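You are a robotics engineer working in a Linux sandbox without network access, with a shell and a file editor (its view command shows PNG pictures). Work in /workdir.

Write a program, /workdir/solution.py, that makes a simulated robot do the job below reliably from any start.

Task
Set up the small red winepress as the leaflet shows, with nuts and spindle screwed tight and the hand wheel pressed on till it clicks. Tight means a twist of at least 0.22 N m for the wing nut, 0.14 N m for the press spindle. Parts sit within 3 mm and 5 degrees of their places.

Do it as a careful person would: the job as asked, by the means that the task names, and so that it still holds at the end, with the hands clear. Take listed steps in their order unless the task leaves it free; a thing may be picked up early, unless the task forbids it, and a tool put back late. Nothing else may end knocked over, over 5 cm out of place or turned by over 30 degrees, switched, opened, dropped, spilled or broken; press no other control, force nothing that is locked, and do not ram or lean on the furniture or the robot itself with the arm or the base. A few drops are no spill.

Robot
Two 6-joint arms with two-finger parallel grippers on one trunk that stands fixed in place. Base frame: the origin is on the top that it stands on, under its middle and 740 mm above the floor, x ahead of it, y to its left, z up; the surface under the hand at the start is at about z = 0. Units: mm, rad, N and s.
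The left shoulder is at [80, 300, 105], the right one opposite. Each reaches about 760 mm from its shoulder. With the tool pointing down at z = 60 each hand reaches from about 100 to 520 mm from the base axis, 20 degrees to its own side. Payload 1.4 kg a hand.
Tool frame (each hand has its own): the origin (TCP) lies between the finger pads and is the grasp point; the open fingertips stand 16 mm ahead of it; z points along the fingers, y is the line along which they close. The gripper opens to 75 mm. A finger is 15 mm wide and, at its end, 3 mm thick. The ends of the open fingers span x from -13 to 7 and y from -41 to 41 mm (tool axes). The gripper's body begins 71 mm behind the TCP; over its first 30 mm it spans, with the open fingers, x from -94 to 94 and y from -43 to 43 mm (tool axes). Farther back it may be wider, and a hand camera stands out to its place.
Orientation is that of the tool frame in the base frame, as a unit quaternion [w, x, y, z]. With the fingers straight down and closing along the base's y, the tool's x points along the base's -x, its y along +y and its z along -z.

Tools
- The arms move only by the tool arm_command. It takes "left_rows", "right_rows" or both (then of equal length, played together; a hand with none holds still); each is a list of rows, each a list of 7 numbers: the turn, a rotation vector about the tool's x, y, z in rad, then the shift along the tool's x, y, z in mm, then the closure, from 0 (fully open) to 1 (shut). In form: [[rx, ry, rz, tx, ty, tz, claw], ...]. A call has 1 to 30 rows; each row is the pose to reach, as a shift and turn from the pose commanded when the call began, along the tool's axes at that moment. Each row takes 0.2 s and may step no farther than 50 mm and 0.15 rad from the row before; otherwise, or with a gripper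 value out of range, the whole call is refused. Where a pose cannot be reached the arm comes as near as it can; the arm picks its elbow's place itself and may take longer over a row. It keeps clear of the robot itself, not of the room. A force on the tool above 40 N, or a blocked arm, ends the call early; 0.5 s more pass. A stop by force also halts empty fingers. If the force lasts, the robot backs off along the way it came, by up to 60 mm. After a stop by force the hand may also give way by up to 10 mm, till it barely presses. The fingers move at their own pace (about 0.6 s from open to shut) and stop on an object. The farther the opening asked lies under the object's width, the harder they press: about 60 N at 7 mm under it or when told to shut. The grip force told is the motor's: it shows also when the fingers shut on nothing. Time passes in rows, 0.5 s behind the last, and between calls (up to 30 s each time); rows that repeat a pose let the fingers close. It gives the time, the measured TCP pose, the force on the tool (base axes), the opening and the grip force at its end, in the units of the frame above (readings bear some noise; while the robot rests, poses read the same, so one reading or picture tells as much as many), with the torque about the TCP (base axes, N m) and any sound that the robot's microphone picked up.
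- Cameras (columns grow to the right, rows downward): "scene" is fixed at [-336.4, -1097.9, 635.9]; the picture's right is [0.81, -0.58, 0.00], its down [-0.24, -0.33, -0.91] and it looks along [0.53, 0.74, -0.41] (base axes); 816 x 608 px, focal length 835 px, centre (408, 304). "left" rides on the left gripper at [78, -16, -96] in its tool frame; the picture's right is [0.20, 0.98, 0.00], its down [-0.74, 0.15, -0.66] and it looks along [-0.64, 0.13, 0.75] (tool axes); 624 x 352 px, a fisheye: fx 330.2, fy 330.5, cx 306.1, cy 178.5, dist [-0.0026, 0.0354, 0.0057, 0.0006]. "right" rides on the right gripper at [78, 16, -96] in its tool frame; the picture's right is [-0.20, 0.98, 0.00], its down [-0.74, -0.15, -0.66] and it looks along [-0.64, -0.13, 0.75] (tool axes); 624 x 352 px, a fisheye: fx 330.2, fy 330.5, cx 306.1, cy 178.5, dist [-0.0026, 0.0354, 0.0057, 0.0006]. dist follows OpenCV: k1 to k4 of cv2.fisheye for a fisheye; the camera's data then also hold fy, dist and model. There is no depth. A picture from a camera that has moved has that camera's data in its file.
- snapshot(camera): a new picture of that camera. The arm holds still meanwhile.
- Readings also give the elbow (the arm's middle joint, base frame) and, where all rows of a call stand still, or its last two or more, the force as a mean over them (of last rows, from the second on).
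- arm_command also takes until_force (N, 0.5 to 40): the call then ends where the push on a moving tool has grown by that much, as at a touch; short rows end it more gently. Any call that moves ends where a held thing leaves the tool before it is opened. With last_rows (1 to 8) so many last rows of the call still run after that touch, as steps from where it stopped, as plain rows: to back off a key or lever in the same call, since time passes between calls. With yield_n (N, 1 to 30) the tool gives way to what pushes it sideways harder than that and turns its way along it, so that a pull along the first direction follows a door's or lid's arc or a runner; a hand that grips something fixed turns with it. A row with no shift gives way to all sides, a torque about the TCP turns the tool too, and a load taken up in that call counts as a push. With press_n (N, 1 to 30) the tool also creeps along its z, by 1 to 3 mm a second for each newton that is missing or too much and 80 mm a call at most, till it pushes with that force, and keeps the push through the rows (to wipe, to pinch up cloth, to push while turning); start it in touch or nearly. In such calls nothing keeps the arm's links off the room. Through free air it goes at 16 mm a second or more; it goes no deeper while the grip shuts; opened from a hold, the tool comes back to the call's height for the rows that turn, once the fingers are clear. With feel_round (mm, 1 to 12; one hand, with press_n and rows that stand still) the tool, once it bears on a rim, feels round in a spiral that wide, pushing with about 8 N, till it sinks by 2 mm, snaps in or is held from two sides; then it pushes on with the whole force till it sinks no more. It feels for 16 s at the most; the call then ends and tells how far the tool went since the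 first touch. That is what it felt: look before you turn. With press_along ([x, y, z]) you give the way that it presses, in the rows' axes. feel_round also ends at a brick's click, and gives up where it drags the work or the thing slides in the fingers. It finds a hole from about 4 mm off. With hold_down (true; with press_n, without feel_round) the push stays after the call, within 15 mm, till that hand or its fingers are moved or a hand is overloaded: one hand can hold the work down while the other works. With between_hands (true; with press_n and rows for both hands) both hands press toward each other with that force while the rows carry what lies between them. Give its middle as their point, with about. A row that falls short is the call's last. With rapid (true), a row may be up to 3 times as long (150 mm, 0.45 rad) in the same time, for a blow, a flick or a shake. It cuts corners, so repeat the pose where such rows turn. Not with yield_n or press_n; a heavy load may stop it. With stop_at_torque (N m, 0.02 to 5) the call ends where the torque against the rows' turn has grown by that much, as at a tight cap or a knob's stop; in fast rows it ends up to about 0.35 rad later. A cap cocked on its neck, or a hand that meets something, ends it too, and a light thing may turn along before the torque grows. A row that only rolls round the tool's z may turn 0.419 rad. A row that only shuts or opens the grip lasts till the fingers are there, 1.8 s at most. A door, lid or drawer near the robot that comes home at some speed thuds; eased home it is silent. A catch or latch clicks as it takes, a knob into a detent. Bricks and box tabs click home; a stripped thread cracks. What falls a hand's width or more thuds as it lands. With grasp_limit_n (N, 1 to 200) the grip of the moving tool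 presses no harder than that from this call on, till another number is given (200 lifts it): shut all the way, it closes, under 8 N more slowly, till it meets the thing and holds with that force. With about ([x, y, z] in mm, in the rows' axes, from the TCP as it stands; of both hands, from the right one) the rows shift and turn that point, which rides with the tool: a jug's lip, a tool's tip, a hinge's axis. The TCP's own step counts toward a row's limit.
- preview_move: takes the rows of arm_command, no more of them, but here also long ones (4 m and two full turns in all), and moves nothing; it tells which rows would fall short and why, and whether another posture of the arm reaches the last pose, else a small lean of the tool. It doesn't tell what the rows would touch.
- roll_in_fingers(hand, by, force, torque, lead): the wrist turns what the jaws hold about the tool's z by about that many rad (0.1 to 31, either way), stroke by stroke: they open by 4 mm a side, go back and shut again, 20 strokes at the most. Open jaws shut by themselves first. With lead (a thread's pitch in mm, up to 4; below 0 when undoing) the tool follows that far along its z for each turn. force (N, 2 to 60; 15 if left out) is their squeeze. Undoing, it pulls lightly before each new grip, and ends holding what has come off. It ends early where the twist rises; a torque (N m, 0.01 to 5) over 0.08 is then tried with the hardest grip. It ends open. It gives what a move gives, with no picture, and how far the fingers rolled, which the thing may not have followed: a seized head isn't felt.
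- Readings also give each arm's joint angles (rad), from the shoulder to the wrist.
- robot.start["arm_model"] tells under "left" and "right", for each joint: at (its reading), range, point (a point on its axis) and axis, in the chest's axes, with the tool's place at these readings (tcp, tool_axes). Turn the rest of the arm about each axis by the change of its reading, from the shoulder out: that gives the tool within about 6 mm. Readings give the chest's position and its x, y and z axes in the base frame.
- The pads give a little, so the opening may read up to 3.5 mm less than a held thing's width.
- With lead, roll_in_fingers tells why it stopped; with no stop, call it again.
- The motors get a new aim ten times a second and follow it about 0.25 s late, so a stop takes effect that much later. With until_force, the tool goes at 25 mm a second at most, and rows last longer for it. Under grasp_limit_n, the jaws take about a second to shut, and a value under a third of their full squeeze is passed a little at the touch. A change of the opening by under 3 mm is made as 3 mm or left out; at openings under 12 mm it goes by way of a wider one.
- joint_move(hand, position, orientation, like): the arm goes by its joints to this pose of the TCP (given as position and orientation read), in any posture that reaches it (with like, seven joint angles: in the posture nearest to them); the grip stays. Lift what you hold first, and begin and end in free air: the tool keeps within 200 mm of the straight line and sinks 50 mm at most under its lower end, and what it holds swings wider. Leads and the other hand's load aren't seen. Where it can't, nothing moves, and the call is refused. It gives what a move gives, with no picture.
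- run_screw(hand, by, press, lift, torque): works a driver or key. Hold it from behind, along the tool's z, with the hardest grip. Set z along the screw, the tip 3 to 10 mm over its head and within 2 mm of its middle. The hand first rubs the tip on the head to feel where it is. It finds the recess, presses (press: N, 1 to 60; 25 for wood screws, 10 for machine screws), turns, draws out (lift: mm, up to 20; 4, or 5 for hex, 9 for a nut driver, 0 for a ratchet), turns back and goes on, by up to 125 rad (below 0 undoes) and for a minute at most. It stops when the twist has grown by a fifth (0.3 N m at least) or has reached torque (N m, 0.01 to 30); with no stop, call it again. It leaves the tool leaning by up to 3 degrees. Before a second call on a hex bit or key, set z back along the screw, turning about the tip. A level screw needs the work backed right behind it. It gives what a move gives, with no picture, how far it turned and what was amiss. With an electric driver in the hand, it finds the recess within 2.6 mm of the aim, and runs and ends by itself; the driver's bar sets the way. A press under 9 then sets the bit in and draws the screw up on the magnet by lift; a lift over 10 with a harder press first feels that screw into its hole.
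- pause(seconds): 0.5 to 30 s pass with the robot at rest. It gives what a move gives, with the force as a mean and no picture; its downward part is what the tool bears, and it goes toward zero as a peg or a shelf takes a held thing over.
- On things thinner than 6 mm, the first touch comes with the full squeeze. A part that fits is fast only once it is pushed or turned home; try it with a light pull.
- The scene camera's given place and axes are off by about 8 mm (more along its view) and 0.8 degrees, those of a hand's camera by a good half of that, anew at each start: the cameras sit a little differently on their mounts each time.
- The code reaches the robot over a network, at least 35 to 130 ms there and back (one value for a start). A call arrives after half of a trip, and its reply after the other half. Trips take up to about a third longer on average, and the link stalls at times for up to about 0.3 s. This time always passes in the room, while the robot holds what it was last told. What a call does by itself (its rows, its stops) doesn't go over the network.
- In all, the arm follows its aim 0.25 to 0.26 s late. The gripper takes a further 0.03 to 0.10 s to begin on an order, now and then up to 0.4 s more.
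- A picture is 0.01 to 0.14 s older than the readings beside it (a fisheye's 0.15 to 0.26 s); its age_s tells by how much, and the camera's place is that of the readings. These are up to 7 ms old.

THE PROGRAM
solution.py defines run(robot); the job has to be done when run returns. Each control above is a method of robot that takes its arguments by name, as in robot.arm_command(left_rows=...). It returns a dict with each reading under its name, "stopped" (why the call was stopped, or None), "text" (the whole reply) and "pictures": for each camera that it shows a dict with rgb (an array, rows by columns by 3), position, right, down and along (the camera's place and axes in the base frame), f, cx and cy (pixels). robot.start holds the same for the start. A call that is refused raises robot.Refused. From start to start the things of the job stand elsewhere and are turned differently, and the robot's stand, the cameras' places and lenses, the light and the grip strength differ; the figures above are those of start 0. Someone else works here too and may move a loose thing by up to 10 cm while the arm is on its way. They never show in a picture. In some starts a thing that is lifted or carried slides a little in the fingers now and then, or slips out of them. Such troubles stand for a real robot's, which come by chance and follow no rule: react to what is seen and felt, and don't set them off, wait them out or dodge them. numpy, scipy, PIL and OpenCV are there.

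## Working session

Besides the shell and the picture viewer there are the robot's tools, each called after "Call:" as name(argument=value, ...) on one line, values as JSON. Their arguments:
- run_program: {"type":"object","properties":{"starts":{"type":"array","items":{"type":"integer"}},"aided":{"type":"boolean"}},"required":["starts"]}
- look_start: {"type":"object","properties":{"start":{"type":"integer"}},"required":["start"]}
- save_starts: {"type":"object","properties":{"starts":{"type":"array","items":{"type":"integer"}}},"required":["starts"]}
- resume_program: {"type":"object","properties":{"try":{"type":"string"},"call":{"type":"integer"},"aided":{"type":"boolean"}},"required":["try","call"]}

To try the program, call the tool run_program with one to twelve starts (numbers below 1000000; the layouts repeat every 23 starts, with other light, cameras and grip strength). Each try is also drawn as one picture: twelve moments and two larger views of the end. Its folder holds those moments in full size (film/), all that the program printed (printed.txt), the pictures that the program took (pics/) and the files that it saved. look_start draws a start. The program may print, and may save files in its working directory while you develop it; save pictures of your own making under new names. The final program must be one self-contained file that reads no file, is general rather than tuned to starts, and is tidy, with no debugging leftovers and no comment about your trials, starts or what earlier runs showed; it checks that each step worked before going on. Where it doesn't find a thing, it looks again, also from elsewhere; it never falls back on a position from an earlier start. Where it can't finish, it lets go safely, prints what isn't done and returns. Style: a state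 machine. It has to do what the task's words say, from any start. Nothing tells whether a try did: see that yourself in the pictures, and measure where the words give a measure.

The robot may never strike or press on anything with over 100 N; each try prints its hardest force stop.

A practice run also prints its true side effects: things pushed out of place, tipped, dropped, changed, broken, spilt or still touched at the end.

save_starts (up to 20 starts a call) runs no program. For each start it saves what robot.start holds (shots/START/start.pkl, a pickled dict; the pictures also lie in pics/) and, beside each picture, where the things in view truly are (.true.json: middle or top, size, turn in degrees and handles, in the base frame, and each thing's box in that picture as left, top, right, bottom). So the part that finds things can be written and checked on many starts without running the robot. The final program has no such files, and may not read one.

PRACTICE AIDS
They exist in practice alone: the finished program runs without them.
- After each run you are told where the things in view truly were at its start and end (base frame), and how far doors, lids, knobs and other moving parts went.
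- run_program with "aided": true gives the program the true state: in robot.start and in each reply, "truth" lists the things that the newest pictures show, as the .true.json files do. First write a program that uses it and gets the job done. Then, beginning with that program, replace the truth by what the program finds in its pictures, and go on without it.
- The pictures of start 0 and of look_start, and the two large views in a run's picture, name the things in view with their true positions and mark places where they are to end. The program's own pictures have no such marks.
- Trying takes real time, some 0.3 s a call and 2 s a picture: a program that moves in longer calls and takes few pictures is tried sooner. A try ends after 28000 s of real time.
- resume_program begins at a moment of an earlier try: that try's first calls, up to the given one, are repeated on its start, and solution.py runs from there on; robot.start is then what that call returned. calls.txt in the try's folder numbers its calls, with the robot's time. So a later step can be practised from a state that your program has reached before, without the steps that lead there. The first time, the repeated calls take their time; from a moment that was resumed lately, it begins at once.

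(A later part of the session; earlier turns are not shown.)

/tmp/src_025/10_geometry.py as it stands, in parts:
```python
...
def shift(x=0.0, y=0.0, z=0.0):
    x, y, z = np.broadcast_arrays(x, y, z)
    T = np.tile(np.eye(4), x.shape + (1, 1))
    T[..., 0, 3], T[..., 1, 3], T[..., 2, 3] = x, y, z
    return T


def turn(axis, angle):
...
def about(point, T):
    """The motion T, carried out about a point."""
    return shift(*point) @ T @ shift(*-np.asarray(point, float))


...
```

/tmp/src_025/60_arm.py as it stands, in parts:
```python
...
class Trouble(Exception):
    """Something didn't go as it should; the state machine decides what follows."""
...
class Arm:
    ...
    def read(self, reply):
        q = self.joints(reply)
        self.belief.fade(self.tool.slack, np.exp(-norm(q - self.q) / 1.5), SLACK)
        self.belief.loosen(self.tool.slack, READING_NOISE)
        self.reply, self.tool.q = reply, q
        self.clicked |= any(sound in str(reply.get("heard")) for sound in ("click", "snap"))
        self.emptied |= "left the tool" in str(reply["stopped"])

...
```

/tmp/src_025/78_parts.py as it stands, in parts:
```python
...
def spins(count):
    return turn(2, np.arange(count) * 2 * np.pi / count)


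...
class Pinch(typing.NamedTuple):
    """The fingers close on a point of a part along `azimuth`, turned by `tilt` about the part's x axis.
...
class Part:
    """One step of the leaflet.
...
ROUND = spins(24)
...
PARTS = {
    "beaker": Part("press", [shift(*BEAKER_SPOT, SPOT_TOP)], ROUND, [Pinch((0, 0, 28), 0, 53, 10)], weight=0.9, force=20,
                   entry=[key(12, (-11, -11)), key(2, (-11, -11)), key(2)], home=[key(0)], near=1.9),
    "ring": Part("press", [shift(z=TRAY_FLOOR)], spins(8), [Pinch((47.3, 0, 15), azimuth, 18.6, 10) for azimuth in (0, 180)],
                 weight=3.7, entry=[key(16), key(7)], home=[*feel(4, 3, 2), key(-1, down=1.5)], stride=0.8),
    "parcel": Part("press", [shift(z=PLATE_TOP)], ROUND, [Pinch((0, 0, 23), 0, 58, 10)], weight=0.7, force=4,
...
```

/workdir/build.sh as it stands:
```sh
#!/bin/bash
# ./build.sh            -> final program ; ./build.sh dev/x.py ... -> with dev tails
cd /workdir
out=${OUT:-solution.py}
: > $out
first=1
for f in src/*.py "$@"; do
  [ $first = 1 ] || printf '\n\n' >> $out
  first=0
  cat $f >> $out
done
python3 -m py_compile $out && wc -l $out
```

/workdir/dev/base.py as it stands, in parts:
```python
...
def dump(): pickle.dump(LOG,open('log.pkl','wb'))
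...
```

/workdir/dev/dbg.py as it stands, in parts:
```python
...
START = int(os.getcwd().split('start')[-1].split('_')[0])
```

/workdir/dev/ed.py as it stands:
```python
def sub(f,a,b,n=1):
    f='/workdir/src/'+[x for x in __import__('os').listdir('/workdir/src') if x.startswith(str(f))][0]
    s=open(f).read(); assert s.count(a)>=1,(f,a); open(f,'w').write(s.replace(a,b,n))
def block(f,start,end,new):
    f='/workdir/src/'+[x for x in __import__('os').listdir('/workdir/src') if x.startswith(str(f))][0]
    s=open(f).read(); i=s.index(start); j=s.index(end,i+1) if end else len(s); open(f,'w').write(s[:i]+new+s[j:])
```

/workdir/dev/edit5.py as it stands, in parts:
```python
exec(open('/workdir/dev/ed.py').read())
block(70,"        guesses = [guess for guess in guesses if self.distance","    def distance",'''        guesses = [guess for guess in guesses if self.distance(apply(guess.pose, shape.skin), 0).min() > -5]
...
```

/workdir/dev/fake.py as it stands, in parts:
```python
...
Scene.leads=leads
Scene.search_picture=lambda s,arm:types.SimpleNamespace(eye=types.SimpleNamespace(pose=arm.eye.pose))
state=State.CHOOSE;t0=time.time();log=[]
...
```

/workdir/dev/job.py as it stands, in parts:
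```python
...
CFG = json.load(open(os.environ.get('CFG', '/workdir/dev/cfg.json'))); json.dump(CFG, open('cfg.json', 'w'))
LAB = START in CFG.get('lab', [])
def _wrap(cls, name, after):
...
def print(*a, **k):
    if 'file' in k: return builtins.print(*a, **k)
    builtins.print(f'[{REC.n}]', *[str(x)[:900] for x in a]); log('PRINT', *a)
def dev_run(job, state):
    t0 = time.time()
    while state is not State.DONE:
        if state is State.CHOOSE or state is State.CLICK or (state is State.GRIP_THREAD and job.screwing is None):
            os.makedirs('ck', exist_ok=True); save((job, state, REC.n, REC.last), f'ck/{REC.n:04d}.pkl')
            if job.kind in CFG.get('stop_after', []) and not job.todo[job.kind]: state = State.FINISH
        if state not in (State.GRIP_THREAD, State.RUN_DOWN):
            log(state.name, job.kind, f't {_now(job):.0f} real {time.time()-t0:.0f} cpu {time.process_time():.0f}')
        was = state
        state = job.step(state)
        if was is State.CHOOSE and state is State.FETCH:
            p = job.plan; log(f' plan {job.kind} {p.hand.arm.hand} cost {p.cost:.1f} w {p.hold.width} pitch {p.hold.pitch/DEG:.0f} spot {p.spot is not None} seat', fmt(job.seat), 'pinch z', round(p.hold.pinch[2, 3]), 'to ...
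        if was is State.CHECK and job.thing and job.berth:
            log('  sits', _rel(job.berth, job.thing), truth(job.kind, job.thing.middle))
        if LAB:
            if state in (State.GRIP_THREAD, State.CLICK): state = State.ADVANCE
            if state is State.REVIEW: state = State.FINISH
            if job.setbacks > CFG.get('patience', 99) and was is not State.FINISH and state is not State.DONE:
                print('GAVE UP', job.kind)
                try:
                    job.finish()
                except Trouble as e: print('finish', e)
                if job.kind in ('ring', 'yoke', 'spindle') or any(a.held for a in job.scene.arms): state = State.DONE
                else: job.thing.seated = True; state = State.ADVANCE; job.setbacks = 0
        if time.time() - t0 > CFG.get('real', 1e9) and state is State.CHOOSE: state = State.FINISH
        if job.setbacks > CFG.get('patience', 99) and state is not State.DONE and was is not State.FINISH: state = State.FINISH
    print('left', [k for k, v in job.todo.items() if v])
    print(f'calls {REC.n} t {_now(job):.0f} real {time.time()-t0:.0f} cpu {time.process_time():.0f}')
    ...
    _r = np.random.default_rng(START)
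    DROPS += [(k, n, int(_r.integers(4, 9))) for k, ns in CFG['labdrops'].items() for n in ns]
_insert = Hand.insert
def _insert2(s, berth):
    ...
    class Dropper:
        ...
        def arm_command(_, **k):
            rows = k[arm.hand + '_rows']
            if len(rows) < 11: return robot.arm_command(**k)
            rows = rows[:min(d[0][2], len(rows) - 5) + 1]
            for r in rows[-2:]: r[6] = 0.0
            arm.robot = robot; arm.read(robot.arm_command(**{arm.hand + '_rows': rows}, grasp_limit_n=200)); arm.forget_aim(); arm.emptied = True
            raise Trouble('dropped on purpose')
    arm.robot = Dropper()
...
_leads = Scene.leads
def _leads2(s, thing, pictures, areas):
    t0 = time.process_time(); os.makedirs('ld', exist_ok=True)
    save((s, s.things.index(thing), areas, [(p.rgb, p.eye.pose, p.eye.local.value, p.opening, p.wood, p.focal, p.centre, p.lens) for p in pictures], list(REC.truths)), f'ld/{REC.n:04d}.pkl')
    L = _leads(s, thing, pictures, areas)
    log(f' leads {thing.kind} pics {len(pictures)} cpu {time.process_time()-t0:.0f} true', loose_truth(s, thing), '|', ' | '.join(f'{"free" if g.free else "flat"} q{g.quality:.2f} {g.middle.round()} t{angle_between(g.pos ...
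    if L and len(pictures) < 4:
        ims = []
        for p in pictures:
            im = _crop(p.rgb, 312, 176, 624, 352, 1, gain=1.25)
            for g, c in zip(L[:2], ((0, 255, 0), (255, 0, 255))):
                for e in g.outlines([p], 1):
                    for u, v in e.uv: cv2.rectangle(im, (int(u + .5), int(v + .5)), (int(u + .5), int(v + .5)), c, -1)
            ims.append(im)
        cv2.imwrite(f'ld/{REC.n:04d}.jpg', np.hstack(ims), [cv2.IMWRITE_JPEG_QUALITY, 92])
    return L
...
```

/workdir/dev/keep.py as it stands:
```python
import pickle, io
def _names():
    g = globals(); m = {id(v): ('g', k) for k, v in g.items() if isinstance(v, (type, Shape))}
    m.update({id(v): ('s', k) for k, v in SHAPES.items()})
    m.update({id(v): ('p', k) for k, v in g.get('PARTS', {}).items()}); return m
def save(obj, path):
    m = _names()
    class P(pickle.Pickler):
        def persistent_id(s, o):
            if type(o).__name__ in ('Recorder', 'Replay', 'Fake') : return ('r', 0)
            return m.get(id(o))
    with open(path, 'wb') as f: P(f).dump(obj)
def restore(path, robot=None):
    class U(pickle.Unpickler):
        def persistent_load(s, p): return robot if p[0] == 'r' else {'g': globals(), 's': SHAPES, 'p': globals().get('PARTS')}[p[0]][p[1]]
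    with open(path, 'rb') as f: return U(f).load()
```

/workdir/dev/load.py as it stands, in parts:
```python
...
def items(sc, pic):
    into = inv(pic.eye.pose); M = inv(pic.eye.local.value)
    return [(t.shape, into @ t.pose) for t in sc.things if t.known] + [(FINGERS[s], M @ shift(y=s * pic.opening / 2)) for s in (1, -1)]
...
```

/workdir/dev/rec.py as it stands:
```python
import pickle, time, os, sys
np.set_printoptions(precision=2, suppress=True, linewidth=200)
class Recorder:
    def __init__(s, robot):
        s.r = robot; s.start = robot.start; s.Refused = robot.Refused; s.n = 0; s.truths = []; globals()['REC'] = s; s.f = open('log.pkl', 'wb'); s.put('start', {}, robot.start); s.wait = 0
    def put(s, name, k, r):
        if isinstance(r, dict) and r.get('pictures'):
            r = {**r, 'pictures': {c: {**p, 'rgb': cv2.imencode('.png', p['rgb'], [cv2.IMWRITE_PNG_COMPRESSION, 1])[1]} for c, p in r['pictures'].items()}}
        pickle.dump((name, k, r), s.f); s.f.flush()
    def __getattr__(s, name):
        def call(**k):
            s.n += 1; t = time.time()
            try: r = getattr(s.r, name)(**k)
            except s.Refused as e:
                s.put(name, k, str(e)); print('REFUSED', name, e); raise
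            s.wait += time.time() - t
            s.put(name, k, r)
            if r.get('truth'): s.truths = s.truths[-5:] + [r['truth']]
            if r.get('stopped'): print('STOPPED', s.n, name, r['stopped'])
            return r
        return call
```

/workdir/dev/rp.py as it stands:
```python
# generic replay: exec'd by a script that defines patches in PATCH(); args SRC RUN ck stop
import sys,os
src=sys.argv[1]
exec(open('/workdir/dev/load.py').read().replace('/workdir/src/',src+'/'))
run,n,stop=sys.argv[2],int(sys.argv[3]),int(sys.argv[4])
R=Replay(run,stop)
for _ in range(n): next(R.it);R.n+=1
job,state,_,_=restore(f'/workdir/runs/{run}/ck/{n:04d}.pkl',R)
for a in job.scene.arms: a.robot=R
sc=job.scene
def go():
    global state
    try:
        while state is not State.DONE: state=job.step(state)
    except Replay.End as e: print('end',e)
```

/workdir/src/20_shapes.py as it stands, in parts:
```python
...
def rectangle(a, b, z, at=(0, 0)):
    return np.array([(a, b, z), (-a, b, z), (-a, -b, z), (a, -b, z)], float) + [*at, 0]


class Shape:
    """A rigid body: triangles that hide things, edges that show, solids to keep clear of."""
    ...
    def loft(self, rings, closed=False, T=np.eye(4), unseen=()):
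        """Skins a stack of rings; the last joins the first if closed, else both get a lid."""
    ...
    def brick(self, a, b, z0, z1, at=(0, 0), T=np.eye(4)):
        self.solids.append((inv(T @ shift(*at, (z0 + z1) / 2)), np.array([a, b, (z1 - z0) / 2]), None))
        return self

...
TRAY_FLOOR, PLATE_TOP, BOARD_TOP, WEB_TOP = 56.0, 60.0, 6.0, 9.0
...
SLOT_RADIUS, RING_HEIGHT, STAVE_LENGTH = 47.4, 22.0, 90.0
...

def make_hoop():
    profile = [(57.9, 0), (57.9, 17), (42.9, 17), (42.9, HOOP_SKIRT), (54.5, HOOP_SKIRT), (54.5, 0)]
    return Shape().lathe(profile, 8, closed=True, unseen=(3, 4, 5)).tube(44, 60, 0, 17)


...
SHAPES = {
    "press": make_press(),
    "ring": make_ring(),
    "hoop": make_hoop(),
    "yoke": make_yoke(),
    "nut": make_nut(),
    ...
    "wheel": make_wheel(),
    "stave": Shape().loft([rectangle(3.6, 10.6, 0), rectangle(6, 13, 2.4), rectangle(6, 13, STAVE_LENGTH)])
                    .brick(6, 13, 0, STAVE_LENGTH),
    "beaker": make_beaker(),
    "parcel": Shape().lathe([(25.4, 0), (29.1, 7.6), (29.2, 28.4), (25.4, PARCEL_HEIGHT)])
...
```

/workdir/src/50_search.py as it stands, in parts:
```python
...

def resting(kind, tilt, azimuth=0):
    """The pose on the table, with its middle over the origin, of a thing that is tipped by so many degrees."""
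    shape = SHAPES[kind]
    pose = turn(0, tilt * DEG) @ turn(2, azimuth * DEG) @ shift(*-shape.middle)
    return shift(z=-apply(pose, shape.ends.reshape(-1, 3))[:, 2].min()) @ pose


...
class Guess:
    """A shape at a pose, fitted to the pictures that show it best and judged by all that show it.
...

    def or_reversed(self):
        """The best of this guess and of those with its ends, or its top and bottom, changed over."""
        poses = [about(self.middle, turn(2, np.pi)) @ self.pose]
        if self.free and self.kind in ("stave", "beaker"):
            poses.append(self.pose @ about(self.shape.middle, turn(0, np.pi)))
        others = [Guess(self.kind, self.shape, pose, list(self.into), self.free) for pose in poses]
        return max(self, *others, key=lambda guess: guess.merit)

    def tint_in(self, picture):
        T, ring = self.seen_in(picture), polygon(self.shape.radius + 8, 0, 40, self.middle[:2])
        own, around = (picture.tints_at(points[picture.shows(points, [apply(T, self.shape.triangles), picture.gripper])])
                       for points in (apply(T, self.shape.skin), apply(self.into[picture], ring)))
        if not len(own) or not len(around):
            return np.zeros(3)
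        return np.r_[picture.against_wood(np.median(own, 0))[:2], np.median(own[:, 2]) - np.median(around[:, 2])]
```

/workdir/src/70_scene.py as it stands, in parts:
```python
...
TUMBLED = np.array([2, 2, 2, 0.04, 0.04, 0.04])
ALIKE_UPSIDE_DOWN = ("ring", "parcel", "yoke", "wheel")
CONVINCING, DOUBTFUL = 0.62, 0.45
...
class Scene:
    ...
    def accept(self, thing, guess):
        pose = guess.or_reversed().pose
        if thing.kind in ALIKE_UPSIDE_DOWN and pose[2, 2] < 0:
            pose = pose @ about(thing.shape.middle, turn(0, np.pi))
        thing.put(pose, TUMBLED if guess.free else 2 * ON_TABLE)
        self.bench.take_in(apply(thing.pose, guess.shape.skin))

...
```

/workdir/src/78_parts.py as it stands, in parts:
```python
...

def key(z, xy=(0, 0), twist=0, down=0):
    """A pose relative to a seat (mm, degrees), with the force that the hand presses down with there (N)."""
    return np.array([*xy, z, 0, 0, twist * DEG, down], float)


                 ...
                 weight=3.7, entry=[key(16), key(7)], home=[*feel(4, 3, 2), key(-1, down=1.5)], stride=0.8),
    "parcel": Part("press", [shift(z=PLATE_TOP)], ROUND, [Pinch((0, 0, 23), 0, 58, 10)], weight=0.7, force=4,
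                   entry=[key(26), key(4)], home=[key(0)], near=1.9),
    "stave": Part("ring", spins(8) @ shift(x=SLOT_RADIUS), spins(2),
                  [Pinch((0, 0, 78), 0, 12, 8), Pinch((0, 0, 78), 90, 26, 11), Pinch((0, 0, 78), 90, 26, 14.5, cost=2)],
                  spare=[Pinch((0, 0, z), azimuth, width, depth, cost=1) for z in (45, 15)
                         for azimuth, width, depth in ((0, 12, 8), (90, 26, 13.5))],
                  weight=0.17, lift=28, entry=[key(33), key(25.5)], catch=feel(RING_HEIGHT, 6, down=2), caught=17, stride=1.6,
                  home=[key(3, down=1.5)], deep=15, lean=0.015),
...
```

```bash
cd /workdir && export OMP_NUM_THREADS=1 OPENBLAS_NUM_THREADS=1; cat > /tmp/e6.py <<'EOF'
exec(open('/workdir/dev/ed.py').read())
sub(20,'''    "stave": Shape().loft([rectangle(3.6, 10.6, 0), rectangle(6, 13, 2.4), rectangle(6, 13, STAVE_LENGTH)])
                    .brick(6, 13, 0, STAVE_LENGTH),
''','''    "stave": make_stave(),
''')
sub(20,'''def make_hoop():''','''def make_stave():
    profile = [(2, 0), (0, 2), (0, STAVE_LENGTH - 2), (2, STAVE_LENGTH)]
    return Shape().loft([rectangle(6 - bevel, 13 - bevel, z) for bevel, z in profile]).brick(6, 13, 0, STAVE_LENGTH)


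def make_hoop():''')
EOF
python3 /tmp/e6.py; ls runs/022_start*/ck -d; ls runs/025_start107/ck runs/025_start109/ck | tr '\n' ' '; grep -n "DROP\|dropped\|ADVANCE stave" runs/025_start107/dev.txt runs/025_start109/dev.txt | cut -c1-70 | tr '\n' ';'
cat > dev/fl4.py <<'EOF'
exec(open('/workdir/dev/rp.py').read())
for t in sc.things: t.shape=SHAPES[t.kind]
for p in PARTS.values(): pass
_e=Scene.examine; out=[]
def ex(s,arm,thing,*a,**k):
    r=_e(s,arm,thing,*a,**k)
    if thing.kind=='stave': out.append(f'{R.n}:{r:.2f}/z{thing.local.value[2,3]:.1f}')
    return r
Scene.examine=ex
go(); print(' '.join(out))
EOF
```

```text
runs/022_start10/ck
runs/022_start11/ck
runs/022_start14/ck
runs/022_start18/ck
runs/022_start19/ck
runs/022_start20/ck
runs/022_start22/ck
runs/022_start5/ck
runs/022_start6/ck
runs/025_start107/ck: 0046.pkl 0147.pkl 0226.pkl 0315.pkl 0350.pkl 0378.pkl 0413.pkl 0445.pkl 0552.pkl 0580.pkl 0604.pkl 0709.pkl 0735.pkl 0761.pkl 0869.pkl 0914.pkl 0936.pkl 0965.pkl 1054.pkl 1132.pkl 1149.pkl 1252.pkl 1353.pkl 1433.pkl 1451.pkl 1458.pkl 1459.pkl 1490.pkl 1516.pkl 1550.pkl 1577.pkl 1601.pkl 1686.pkl  runs/025_start109/ck: 0046.pkl 0127.pkl 0149.pkl 0180.pkl 0273.pkl 0362.pkl 0366.pkl 0371.pkl 0394.pkl 0426.pkl 0449.pkl 0545.pkl 0567.pkl 0594.pkl 0621.pkl 0652.pkl 0679.pkl 0703.pkl 0706.pkl 0740.pkl 0761.pkl 0800.pkl 0834.pkl 0864.pkl 0911.pkl 0941.pkl 0963.pkl 1057.pkl 1150.pkl 1244.pkl 1268.pkl 1359.pkl 1375.pkl 1394.pkl 1418.pkl 1422.pkl 1496.pkl 1570.pkl 1645.pkl 1675.pkl 1701.pkl 1705.pkl 1736.pkl 1780.pkl 1791.pkl runs/025_start107/dev.txt:10:[57] PRINT INSERT: dropped on purpose;runs/025_start107/dev.txt:82:[330] PRINT INSERT: dropped on purpose;runs/025_start107/dev.txt:117:[393] PRINT INSERT: dropped on purpose;runs/025_start107/dev.txt:156:[460] PRINT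 INSERT: dropped on purpose;runs/025_start107/dev.txt:189:[580] ADVANCE stave t 1477 real 2048 cpu;runs/025_start107/dev.txt:208:[604] ADVANCE stave t 1542 real 2137 cpu;runs/025_start107/dev.txt:218:[620] PRINT INSERT: dropped on purpose;runs/025_start107/dev.txt:258:[735] ADVANCE stave t 1873 real 2549 cpu;runs/025_start107/dev.txt:277:[761] ADVANCE stave t 1942 real 2651 cpu;runs/025_start107/dev.txt:286:[776] PRINT INSERT: dropped on purpose;runs/025_start107/dev.txt:334:[914] ADVANCE stave t 2344 real 3115 cpu;runs/025_start107/dev.txt:365:[965] ADVANCE stave t 2484 real 3256 cpu;runs/025_start107/dev.txt:434:[1252] ADVANCE stave t 3200 real 4196 cp;runs/025_start107/dev.txt:490:[1459] ADVANCE stave t 3733 real 4862 cp;runs/025_start107/dev.txt:499:[1471] PRINT INSERT: dropped on purpose;runs/025_start107/dev.txt:535:[1531] PRINT INSERT: dropped on purpose;runs/025_start107/dev.txt:582:[1614] PRINT INSERT: dropped on purpose;runs/025_start109/dev.txt:10:[57] PRINT INSERT: dropped on purpose;runs/025_start109/dev.txt:115:[405] PRINT INSERT: dropped on purpose;runs/025_start109/dev.txt:149:[465] PRINT INSERT: dropped on purpose;runs/025_start109/dev.txt:245:[720] PRINT INSERT: dropped on purpose;runs/025_start109/dev.txt:271:[761] ADVANCE stave t 1907 real 2431 cpu;runs/025_start109/dev.txt:294:[800] ADVANCE stave t 2028 real 2576 cpu;runs/025_start109/dev.txt:304:[815] PRINT INSERT: dropped on purpose;runs/025_start109/dev.txt:330:[864] ADVANCE stave t 2212 real 2791 cpu;runs/025_start109/dev.txt:357:[911] ADVANCE stave t 2354 real 2981 cpu;runs/025_start109/dev.txt:367:[923] PRINT INSERT: dropped on purpose;runs/025_start109/dev.txt:433:[1057] ADVANCE stave t 2784 real 3462 cp;runs/025_start109/dev.txt:509:[1268] ADVANCE stave t 3306 real 4223 cp;runs/025_start109/dev.txt:563:[1418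] ADVANCE stave t 3656 real 4598 cp;runs/025_start109/dev.txt:609:[1645] ADVANCE stave t 4130 real 5019 cp;runs/025_start109/dev.txt:618:[1656] PRINT INSERT: dropped on purpose;runs/025_start109/dev.txt:659:[1717] PRINT INSERT: dropped on purpose;
```

```bash
cd /workdir && export OMP_NUM_THREADS=1 OPENBLAS_NUM_THREADS=1; for a in "025_start107 580 604" "025_start107 735 761" "025_start109 761 800" "025_start109 864 911"; do for s in /tmp/src_025 /workdir/src; do timeout 200 python3 dev/fl4.py $s $a 2>&1 | tail -2 | tr '\n' ' ' & done; wait; echo; done | sed 's/ end /\nend /g'
```

```text
end call 590: arm_command vs snapshot 583:0.65/z6.0 585:0.68/z6.0
end call 605: arm_command vs arm_command 583:0.71/z6.0 585:0.62/z6.0 590:0.79/z80.1 592:0.86/z80.8 594:0.82/z80.8 604:0.89/z-0.5 
end call 762: arm_command vs arm_command 738:0.91/z5.8 740:0.96/z5.8 746:1.06/z75.7 749:0.89/z75.5 751:0.88/z75.6 761:0.86/z-0.4
end call 762: arm_command vs arm_command 738:0.84/z5.8 740:0.96/z5.8 746:1.04/z74.4 749:0.87/z74.2 751:0.85/z74.3 761:0.75/z0.0 
end call 801: arm_command vs arm_command 765:0.77/z6.0 767:0.70/z6.0 776:0.85/z72.0 779:0.71/z71.9 781:0.70/z71.7 790:0.77/z71.8 800:0.73/z-0.2
end call 801: arm_command vs arm_command 765:0.66/z6.0 767:0.70/z6.0 776:0.86/z70.7 779:0.75/z72.2 781:0.74/z72.1 790:0.84/z71.8 800:0.61/z0.6 
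end call 867: arm_command vs snapshot 
end call 912: arm_command vs arm_command 867:0.80/z6.4 869:0.80/z6.6 878:0.76/z57.5 881:0.74/z56.4 883:0.76/z56.5 892:0.88/z56.8 901:0.82/z56.9 911:0.92/z-0.6 
```

```bash
cd /workdir && export OMP_NUM_THREADS=1 OPENBLAS_NUM_THREADS=1; cat > dev/fl4.py <<'EOF'
exec(open('/workdir/dev/rp.py').read())
c,h=map(float,sys.argv[5:7])
def mk(c,h,L=90,a=6,b=13):
    r=[rectangle(a-2.4,b-2.4,0),rectangle(a,b,2.4),rectangle(a,b,L)] if c==0 else [rectangle(a-c,b-c,0),rectangle(a,b,h),rectangle(a,b,L-h),rectangle(a-c,b-c,L)]
    return Shape().loft(r).brick(6,13,0,90)
SHAPES['stave']=mk(c,h)
for t in sc.things: t.shape=SHAPES[t.kind]
_e=Scene.examine; out=[]
def ex(s,arm,thing,*a,**k):
    r=_e(s,arm,thing,*a,**k)
    if thing.kind=='stave': out.append(f'{r:.2f}/{thing.local.value[2,3]:.1f}')
    return r
Scene.examine=ex
go(); print(c,h,' '.join(out))
EOF
for a in "025_start107 580 604" "025_start107 735 761" "025_start109 761 800" "025_start109 864 911"; do for s in "0 0" "2 2" "1.5 1.5" "1.5 3"; do echo "/tmp/src_025 $a $s"; done; done | xargs -P2 -L1 sh -c 'timeout 200 python3 dev/fl4.py "$0" "$@" 2>&1 | tail -1 | sed "s/^/$1 $2 /"' | sort
```

```text
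025_start107 580 0.0 0.0 0.71/6.0 0.62/6.0 0.79/80.1 0.86/80.8 0.82/80.8 0.89/-0.5
025_start107 580 1.5 1.5 0.62/6.0 0.60/6.0
025_start107 580 1.5 3.0 0.64/6.0 0.66/6.0
025_start107 580 2.0 2.0 0.65/6.0 0.68/6.0
025_start107 735 0.0 0.0 0.91/5.8 0.96/5.8 1.06/75.7 0.89/75.5 0.88/75.6 0.86/-0.4
025_start107 735 1.5 1.5 0.77/5.8 0.94/5.8 1.03/74.8 0.88/74.5 0.84/74.7 0.69/-0.4
025_start107 735 1.5 3.0 0.81/5.8 1.01/5.8 1.01/76.3 0.82/76.3 0.78/76.2 0.71/-0.5
025_start107 735 2.0 2.0 0.84/5.8 0.96/5.8 1.04/74.4 0.87/74.2 0.85/74.3 0.75/0.0
025_start109 761 0.0 0.0 0.77/6.0 0.70/6.0 0.85/72.0 0.71/71.9 0.70/71.7 0.77/71.8 0.73/-0.2
025_start109 761 1.5 1.5 0.61/6.0 0.68/6.0 0.84/70.8 0.75/72.4 0.74/72.4 0.80/72.4 0.56/0.3
025_start109 761 1.5 3.0 0.63/6.0 0.66/6.0 0.84/70.6 0.74/72.3 0.74/72.1 0.82/71.9 0.49/-0.8
025_start109 761 2.0 2.0 0.66/6.0 0.70/6.0 0.86/70.7 0.75/72.2 0.74/72.1 0.84/71.8 0.61/0.6
025_start109 864 0.0 0.0 0.80/6.4 0.80/6.6 0.76/57.5 0.74/56.4 0.76/56.5 0.88/56.8 0.82/56.9 0.92/-0.6
025_start109 864 1.5 1.5 0.69/5.9 0.87/5.9 0.81/58.0 0.72/57.9 0.80/58.2
025_start109 864 1.5 3.0 0.68/5.8 0.91/5.8 0.86/57.6 0.77/57.5 0.78/57.8 0.86/57.9 0.81/57.8
025_start109 864 2.0 2.0 0.81/6.2 0.90/6.1 0.84/57.4 0.74/57.3 0.79/57.6
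```

```bash
cd /workdir && export OMP_NUM_THREADS=1 OPENBLAS_NUM_THREADS=1; cat > /tmp/e7.py <<'EOF'
exec(open('/workdir/dev/ed.py').read())
sub(20,'''    profile = [(2, 0), (0, 2), (0, STAVE_LENGTH - 2), (2, STAVE_LENGTH)]
''','''    profile = [(2.4, 0), (0, 2.4), (0, STAVE_LENGTH)]
''')
block(50,'    def or_reversed(','    def tint_in(','''    def or_reversed(self):
        """The better of this guess and of that with its ends changed over."""
        pose = about(self.middle, turn(2, np.pi)) @ self.pose
        return max(self, Guess(self.kind, self.shape, pose, list(self.into), self.free), key=lambda guess: guess.merit)

''')
sub(70,'''ALIKE_UPSIDE_DOWN = ("ring", "parcel", "yoke", "wheel")''','''ALIKE_UPSIDE_DOWN = ("ring", "parcel", "stave", "yoke", "wheel")''')
sub(70,'''            pose = pose @ about(thing.shape.middle, turn(0, np.pi))
''','''            pose = pose @ upside_down(thing.kind)
''')
sub(50,'''def resting(''','''def upside_down(kind):
    return about(SHAPES[kind].middle, turn(0, np.pi))


def resting(''')
sub(78,'''def key(z,''','''def either_way_up(kind, twins):
    return np.r_[twins, twins @ upside_down(kind)]


def key(z,''')
sub(78,'''    "parcel": Part("press", [shift(z=PLATE_TOP)], ROUND, [Pinch((0, 0, 23), 0, 58, 10)], weight=0.7, force=4,
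                   entry=[key(26), key(4)], home=[key(0)], near=1.9),
    "stave": Part("ring", spins(8) @ shift(x=SLOT_RADIUS), spins(2),
''','''    "parcel": Part("press", [shift(z=PLATE_TOP)], either_way_up("parcel", ROUND), [Pinch((0, 0, 23), 0, 58, 10)],
                   turns=ROUND, weight=0.7, force=4, entry=[key(26), key(4)], home=[key(0)], near=1.9),
    "stave": Part("ring", spins(8) @ shift(x=SLOT_RADIUS), either_way_up("stave", spins(2)),
''')
sub(78,'''                  spare=[Pinch((0, 0, z), azimuth, width, depth, cost=1) for z in (45, 15)
                         for azimuth, width, depth in ((0, 12, 8), (90, 26, 13.5))],
''','''                  spare=[Pinch((0, 0, 45), 0, 12, 8, cost=1), Pinch((0, 0, 45), 90, 26, 13.5, cost=1)], turns=spins(2),
''')
s=open('/workdir/dev/job.py').read()
s=s.replace("def _leads2(s, thing, pictures, areas):","def _leads2(s, thing, pictures, area):").replace("s.things.index(thing), areas,","s.things.index(thing), [area],").replace("_leads(s, thing, pictures, areas)","_leads(s, thing, pictures, area)").replace("if L and len(pictures) < 4:","if len(pictures) in range(1, 6):").replace("cv2.imwrite(f'ld/{REC.n:04d}.jpg', np.hstack(ims),","ims += [ims[0] * 0] * (len(ims) % 2)\n        cv2.imwrite(f'ld/{REC.n:04d}.jpg', np.vstack([np.hstack(ims[i:i + 2]) for i in range(0, len(ims), 2)]),")
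s=s.replace("LAB = START in CFG.get('lab', [])","LAB = CFG.get('lab', {}).get(str(START))")
s=s.replace("for k, ns in CFG['labdrops'].items()","for k, ns in CFG['labs'][LAB].items()")
s=s.replace("def dev_run(job, state):\n    t0 = time.time()\n","def dev_run(job, state):\n    global JOB\n    t0 = time.time(); JOB = job\n    for kind in job.todo if LAB else ():\n        if kind not in CFG['labs'][LAB]: job.todo[kind] = []\n    if LAB: job.todo['stave'] = job.todo['stave'][:CFG.get('labstaves', 8)]\n")
s=s.replace("            raise Trouble('dropped on purpose')","            JOB.setbacks = 0; s.tried = []\n            raise Trouble('dropped on purpose')")
open('/workdir/dev/job.py','w').write(s)
s=open('/workdir/dev/fake.py').read()
s=s.replace("types.SimpleNamespace(eye=types.SimpleNamespace(pose=arm.eye.pose))","types.SimpleNamespace(eye=types.SimpleNamespace(pose=arm.eye.pose),shows=lambda *a:True)")
open('/workdir/dev/fake.py','w').write(s)
EOF
python3 /tmp/e7.py; cat dev/p1.py; (timeout 500 python3 dev/fake.py 021_start15 0 0 | tail -3 | cut -c1-400 &  timeout 500 python3 dev/fake.py 021_start4 3 0.015 | tail -3 | cut -c1-900; wait)
```

```text
# plans for parts that lie at random in unusual rests.  p1.py RUN kind nth rest count
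exec(open('/workdir/dev/load.py').read())
import re
rng=np.random.default_rng(1)
kind,nth,count=sys.argv[1],int(sys.argv[2]),int(sys.argv[4])
for run in sys.argv[5:]:
    calls=[int(m) for m in re.findall(r'\[(\d+)\]  plan '+kind+' ',open(f'/workdir/runs/{run}/dev.txt').read())]
    job=restore(f'/workdir/runs/{run}/ck/{calls[nth]:04d}.pkl')[0]; sc=job.scene
    for h in job.hands: h.tried=[]
    job.todo={k:v for k,v in job.todo.items()}
    th=[t for t in sc.all(kind) if not t.seated][0]; m0=th.middle*[1,1,0]; seat=job.todo[kind][0]
    for r in map(int,sys.argv[3].split(',')):
        out=f'{run} {kind} rest{r}:'
        for n in range(count):
            for _ in range(200):
                pose=shift(*m0+rng.normal(0,70,3)*[1,1,0])@turn(2,rng.uniform(0,7))@RESTS[kind][r][0]
                if job.planner.clearance(th,pose[None],30)[0]>2: break
            th.put(pose,ON_TABLE); t0=time.time(); p=job.planner.plan([th],seat)
            if p is None: out+=' DRAG' if job.planner.drag(th) else ' NONE'
            else: out+=f" {p.hand.arm.hand[0]}w{p.hold.width:.0f}z{p.hold.pinch[2,3]:.0f}p{p.hold.pitch/DEG:.0f}c{p.cost:.0f}"+(f">{angle_between(p.spot[:3,2],UP)/DEG:.0f}" if p.spot is not None else '')
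            out+=f'({time.time()-t0:.0f}s)'
        print(out,flush=True)
| |be |ri |pa |st |st |st |st |st |st |st |st |ho |pl set_ |yo |yo grip run_ grip run_ grip run_ tigh grip tigh |nu grip run_ grip run_ grip run_ tigh grip tigh |nu set_ sear veri veri swee veri |sp grip run_ grip run_ grip run_ tigh grip tigh |sp clic |wh revi fini
021_start15 left [] calls 443 rows 4001 57s
FETCH: the right arm stopped short: chaos
| |be reco |ri |ri |pa |st |st set_ |st |st reco |st reco |st |st reco |st |st reco |st set_ |st |st sear veri swee reco |ho sear veri |ho |ho |pl |yo grip run_ grip run_ grip run_ tigh grip tigh |nu set_ sear reco |nu sear veri |nu grip run_ grip run_ grip run_ tigh grip tigh |nu reco |sp grip run_ grip run_ grip run_ tigh grip tigh |sp clic |wh revi fini
021_start4 left [] calls 486 rows 4516 85s
```

```bash
cd /workdir && cat dev/t26.py dev/t27.py; ls v/sv | tr '\n' ' '
```

```text
# survey margins of all kinds with the present code: true merit vs best false one
exec(open('/workdir/dev/load.py').read())
G=[];_g=Guess.__init__
def g(s,*a,**k): _g(s,*a,**k);G.append(s)
Guess.__init__=g
for run in sys.argv[1:]:
    sc,pics,truth=restore(f'/workdir/v/sv/{run}.pkl');top=TopView(pics,AREA);out=run+':'
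    for kind in FINDING_ORDER:
      for th in sc.all(kind):
        G.clear();sc.locate(th,top)
        T=np.array([t['centre'][:2] for k,t in truth.items() if k[0]==dict(rack='stave',block='holder').get(kind,kind)])
        if not len(T): out+=f' {kind}?'*(kind!='press');continue
        if kind=='rack': T=T.mean(0)[None]
        ok=[s for s in G if sc.distance(apply(s.pose,s.shape.skin),0,[th]+sc.all('stave')*(kind=='rack')).min()>-5]
        t=max([s.merit for s in ok if norm(T-s.middle[:2]).min()<22]+[-1]); x=max([(s.merit,tuple(s.middle[:2].round())) for s in ok if norm(T-s.middle[:2]).min()>=22]+[(0,)])
        wrong=not th.found or norm(T-th.middle[:2]).min()>22
        if wrong or t-x[0]<0.15: out+=f" {'WRONG ' if wrong else ''}{kind} {t:.2f} vs {x[0]:.2f} {np.array(x[1:])} true {T.tolist()};"
    print(out,flush=True)
# the candidates of the small things in dumped surveys
exec(open('/workdir/dev/load.py').read())
G=[];_g=Guess.__init__
def g(s,*a,**k): _g(s,*a,**k);G.append(s)
Guess.__init__=g
for run in sys.argv[1:]:
    sc,pics,truth=restore(f'/workdir/v/sv/{run}.pkl');top=TopView(pics,AREA);out=run+':'
    for kind in FINDING_ORDER:
      for th in sc.all(kind):
        G.clear();sc.locate(th,top)
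        if kind in('spindle','nut','wheel','block'):
            ok=sorted([s for s in G if sc.distance(apply(s.pose,s.shape.skin),0,[th]).min()>-5],key=lambda s:-s.merit); L=[]
            for s in ok:
                if all(norm(s.middle-o.middle)>25 for o in L): L.append(s)
            out+=f' | {kind[:2]}'+''.join(f" {s.middle[0]:.0f},{s.middle[1]:.0f}:{s.merit:.2f}"+(f"/{s.support:.2f}" if kind=='spindle' else '') for s in L[:2+(kind=='spindle')])
    print(out,flush=True)
018_start0.pkl 018_start1.pkl 018_start13.pkl 018_start21.pkl 018_start3.pkl 018_start5.pkl 018_start7.pkl 018_start9.pkl 019_start11.pkl 019_start14.pkl 019_start6.pkl 021_start10.pkl 021_start12.pkl 021_start15.pkl 021_start16.pkl 021_start17.pkl 021_start2.pkl 021_start4.pkl 021_start5.pkl 021_start8.pkl 022_start10.pkl 022_start11.pkl 022_start14.pkl 022_start18.pkl 022_start19.pkl 022_start20.pkl 022_start22.pkl 022_start5.pkl 022_start6.pkl 
```

```bash
cd /workdir && export OMP_NUM_THREADS=1 OPENBLAS_NUM_THREADS=1; sed -i "s/top=TopView(pics,AREA);out=run+':'/top=TopView(pics,AREA);out=run+':'\n    for t in sc.things: t.shape=SHAPES[t.kind]/" dev/t26.py; sed -i 's/if wrong or t-x\[0\]<0.15:/if wrong or t-x[0]<0.12 or kind=="beaker":/' dev/t26.py; ls v/sv | sed 's/.pkl//' | timeout 575 xargs -P2 -n3 python3 dev/t26.py 2>&1 | sed 's/true \[\[[^;]*;/;/g' | cut -c1-220
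```

```text
018_start0: block? wheel? beaker 0.49 vs 0.18 [[ 218. -454.]] ; spindle?
018_start21: block? wheel? beaker 0.45 vs 0.27 [[ 164. -365.]] ; spindle?
018_start1: block? wheel? beaker 0.50 vs 0.18 [[265. -98.]] ; spindle?
018_start3: rack 0.45 vs 0.33 [[235. 196.]] ; block? wheel? beaker 0.68 vs 0.18 [[ 440. -512.]] ; spindle?
018_start13: block? wheel? beaker 0.63 vs 0.13 [[481. 197.]] ; spindle?
018_start5: block? wheel? beaker 0.61 vs 0.24 [[ 221. -528.]] ; spindle?
018_start7: block? wheel? beaker 0.55 vs 0.35 [[ 315. -568.]] ; spindle?
019_start14: block? wheel? beaker 0.54 vs 0.18 [[ 476. -102.]] ; spindle?
018_start9: block? wheel? beaker 0.56 vs 0.17 [[ 208. -377.]] ; spindle?
019_start6: rack 0.51 vs 0.42 [[255. 250.]] ; block? wheel? beaker 0.38 vs 0.14 [[ 733. -409.]] ; spindle?
019_start11: block? wheel? beaker 0.73 vs 0.39 [[ 289. -619.]] ;
021_start10: block? wheel? beaker 0.57 vs 0.15 [[ 581. -373.]] ; spindle?
021_start12: WRONG hoop -1.00 vs 0.74 [[489. 362.]] ; block? wheel? beaker 0.61 vs 0.18 [[ 238. -458.]] ;
021_start17: block? wheel? beaker 0.46 vs 0.36 [[ 296. -572.]] ;
021_start15: block? wheel? beaker 0.62 vs 0.14 [[171. -38.]] ; spindle?
021_start2: block? wheel? beaker 0.45 vs 0.10 [[581. -39.]] ;
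021_start4: block? wheel? beaker 0.51 vs 0.31 [[ 250. -572.]] ; WRONG nut 0.13 vs 0.10 [[ 444. -240.]] ;
021_start16: block? wheel? beaker 0.65 vs 0.28 [[ 217. -401.]] ; spindle?
021_start5: rack 0.53 vs 0.41 [[239. 246.]] ; block? wheel? beaker 0.63 vs 0.25 [[ 222. -527.]] ; spindle?
022_start11: block? wheel? beaker 0.70 vs 0.38 [[ 290. -620.]] ;
021_start8: block? wheel? beaker 0.42 vs 0.18 [[ 470. -465.]] ;
022_start14: block? wheel? beaker 0.49 vs 0.15 [[ 477. -104.]] ; spindle?
022_start10: block? wheel? beaker 0.54 vs 0.13 [[ 580. -374.]] ; spindle?
022_start18: block? wheel? beaker 0.60 vs 0.22 [[ 546. -517.]] ; spindle?
022_start19: block? WRONG plunger 0.02 vs 0.53 [[ 385. -344.]] ; wheel? beaker 0.59 vs 0.12 [[ 507. -243.]] ; spindle? WRONG nut 0.11 vs 0.41 [[ 277. -467.]] ; WRONG nut 0.11 vs 0.41 [[ 301. -392.]] ;
022_start5: block? wheel? beaker 0.61 vs 0.24 [[ 222. -528.]] ; spindle?
022_start20: WRONG ring 0.11 vs 0.63 [[462. 193.]] ; WRONG hoop -1.00 vs 0.71 [[431. 346.]] ; WRONG rack -1.00 vs 0.48 [[265. 217.]] ; block? wheel? beaker 0.52 vs 0.18 [[ 155. -420.]] ; spindle?
022_start6: rack 0.51 vs 0.40 [[255. 250.]] ; block? wheel? beaker 0.37 vs 0.13 [[ 167. -247.]] ; spindle?
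022_start22: block? wheel? beaker 0.72 vs 0.30 [[ 309. -566.]] ;
```

```bash
cd /workdir && export OMP_NUM_THREADS=1 OPENBLAS_NUM_THREADS=1; sed -i "s/top=TopView(pics,AREA);out=run+':'$/top=TopView(pics,AREA);out=run+':'\n    for t in sc.things: t.shape=SHAPES[t.kind]/" dev/t27.py; sed "s#exec(open('/workdir/dev/load.py').read())#exec(open('/workdir/dev/load.py').read().replace('/workdir/src/','/tmp/src_025/'))#" dev/t27.py > /tmp/t27old.py; R="021_start4 021_start15 022_start19 018_start7 022_start6"; timeout 500 python3 dev/t27.py $R > /tmp/n.txt & timeout 500 python3 /tmp/t27old.py $R > /tmp/o.txt; wait; cat /tmp/n.txt /tmp/o.txt | sed 's/| bl.*| sp/| sp/'; grep -n "nut" runs/021_start4/dev.txt | head -8 | cut -c1-200
```

```text
021_start4: | sp 253,-470:0.44/0.46 693,-355:0.14/0.16 | nu 447,-227:0.35 430,-173:0.13 | nu 430,-173:0.13 444,-240:0.10
021_start15: | sp 638,-29:0.28/0.28 | nu 284,14:0.41 472,131:0.35 | nu 472,131:0.35 501,658:0.10
022_start19: | sp 512,-366:0.31/0.36 572,-241:0.16/0.17 573,-269:0.15/0.18 | nu 277,-467:0.41 301,-392:0.41 | nu 301,-392:0.41 249,-467:0.11
018_start7: | sp 371,-304:0.40/0.42 527,-230:0.08/0.09 750,-347:-0.06/0.20 | nu 606,-383:0.32 508,-98:0.32 | nu 508,-98:0.32 611,-373:0.07
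022_start6: | sp 301,-389:0.44/0.46 306,-358:0.16/0.24 715,-385:0.08/0.11 | nu 119,-405:0.36 252,-539:0.32 | nu 252,-539:0.32 130,-400:0.10
021_start4: | sp 253,-470:0.44/0.46 693,-355:0.14/0.16 | nu 447,-227:0.34 430,-173:0.13 | nu 430,-173:0.13 444,-240:0.09
021_start15: | sp 638,-29:0.28/0.28 | nu 284,14:0.40 472,131:0.35 | nu 472,131:0.35 501,658:0.09
022_start19: | sp 512,-366:0.31/0.36 572,-241:0.16/0.17 573,-269:0.15/0.18 | nu 277,-467:0.42 301,-392:0.42 | nu 301,-392:0.42 249,-467:0.10
018_start7: | sp 371,-304:0.40/0.42 527,-230:0.08/0.09 750,-347:-0.06/0.20 | nu 606,-383:0.30 508,-98:0.29 | nu 508,-98:0.29 587,-379:0.05
022_start6: | sp 301,-389:0.44/0.46 306,-358:0.16/0.24 715,-385:0.08/0.11 | nu 119,-405:0.37 252,-539:0.33 | nu 252,-539:0.33 126,-415:0.07
347:[492]  plan nut right cost 6.5 w 37.6 pitch 95 spot False seat (0.0 -90.0 180.3 | 0.0 0.0 0.0)
348:[492] FETCH nut t 1378 real 2478 cpu 215
349:[495]  examine nut sup 0.86 moved (0.4 0.0 -0.0 | 0.0 0.3 -0.0) tool (-1.3 1.5 0.3 | -0.1 -0.1 -0.2)
350:[497]  examine nut sup 0.84 moved (0.2 0.0 0.2 | 0.0 -0.1 -0.0) tool (0.4 -0.4 -0.2 | 0.0 0.0 0.1)
351:[504]  examine nut sup 1.01 moved (0.0 0.8 0.4 | 0.5 0.0 -0.1) tool (0.3 -0.2 0.8 | 0.0 0.1 0.0)
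353:[504] INSERT nut t 1406 real 2507 cpu 217
354:[506]  examine nut sup 1.11 moved (0.0 0.0 -0.1 | -0.3 -0.0 0.1) tool (-2.3 -0.7 -0.2 | 0.2 -0.4 0.3)
355:[508]  examine nut sup 0.96 moved (-0.0 -0.0 0.1 | -0.0 0.0 -0.0) tool (0.7 0.2 -0.3 | -0.1 0.1 0.0)
```

```bash
cd /workdir && python3 - <<'EOF'
import json
lab={str(s):'late' for s in (115,117,118,120,121,123)}|{str(s):'early' for s in (116,119,122,124)}
json.dump(dict(patience=9,resume={},drops={},lab=lab,real=4200,labstaves=4,labs=dict(late=dict(yoke=[1],nut=[1,2,4],spindle=[1,2],wheel=[1,2,3]),early=dict(beaker=[1,2],ring=[1],parcel=[1,2],stave=[1,2,4,5,7,9]))),open('dev/cfg.json','w'))
EOF
./build.sh dev/rec.py dev/keep.py dev/dbg.py dev/job.py && python3 -m py_compile solution.py && grep -n "LAB" solution.py | cut -c1-160; cp -r src /tmp/src_026
```

```text
3180 solution.py
3052:LAB = CFG.get('lab', {}).get(str(START))
3085:    for kind in job.todo if LAB else ():
3086:        if kind not in CFG['labs'][LAB]: job.todo[kind] = []
3087:    if LAB: job.todo['stave'] = job.todo['stave'][:CFG.get('labstaves', 8)]
3100:        if LAB:
3132:if LAB:
3134:    DROPS += [(k, n, int(_r.integers(4, 9))) for k, ns in CFG['labs'][LAB].items() for n in ns]
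```

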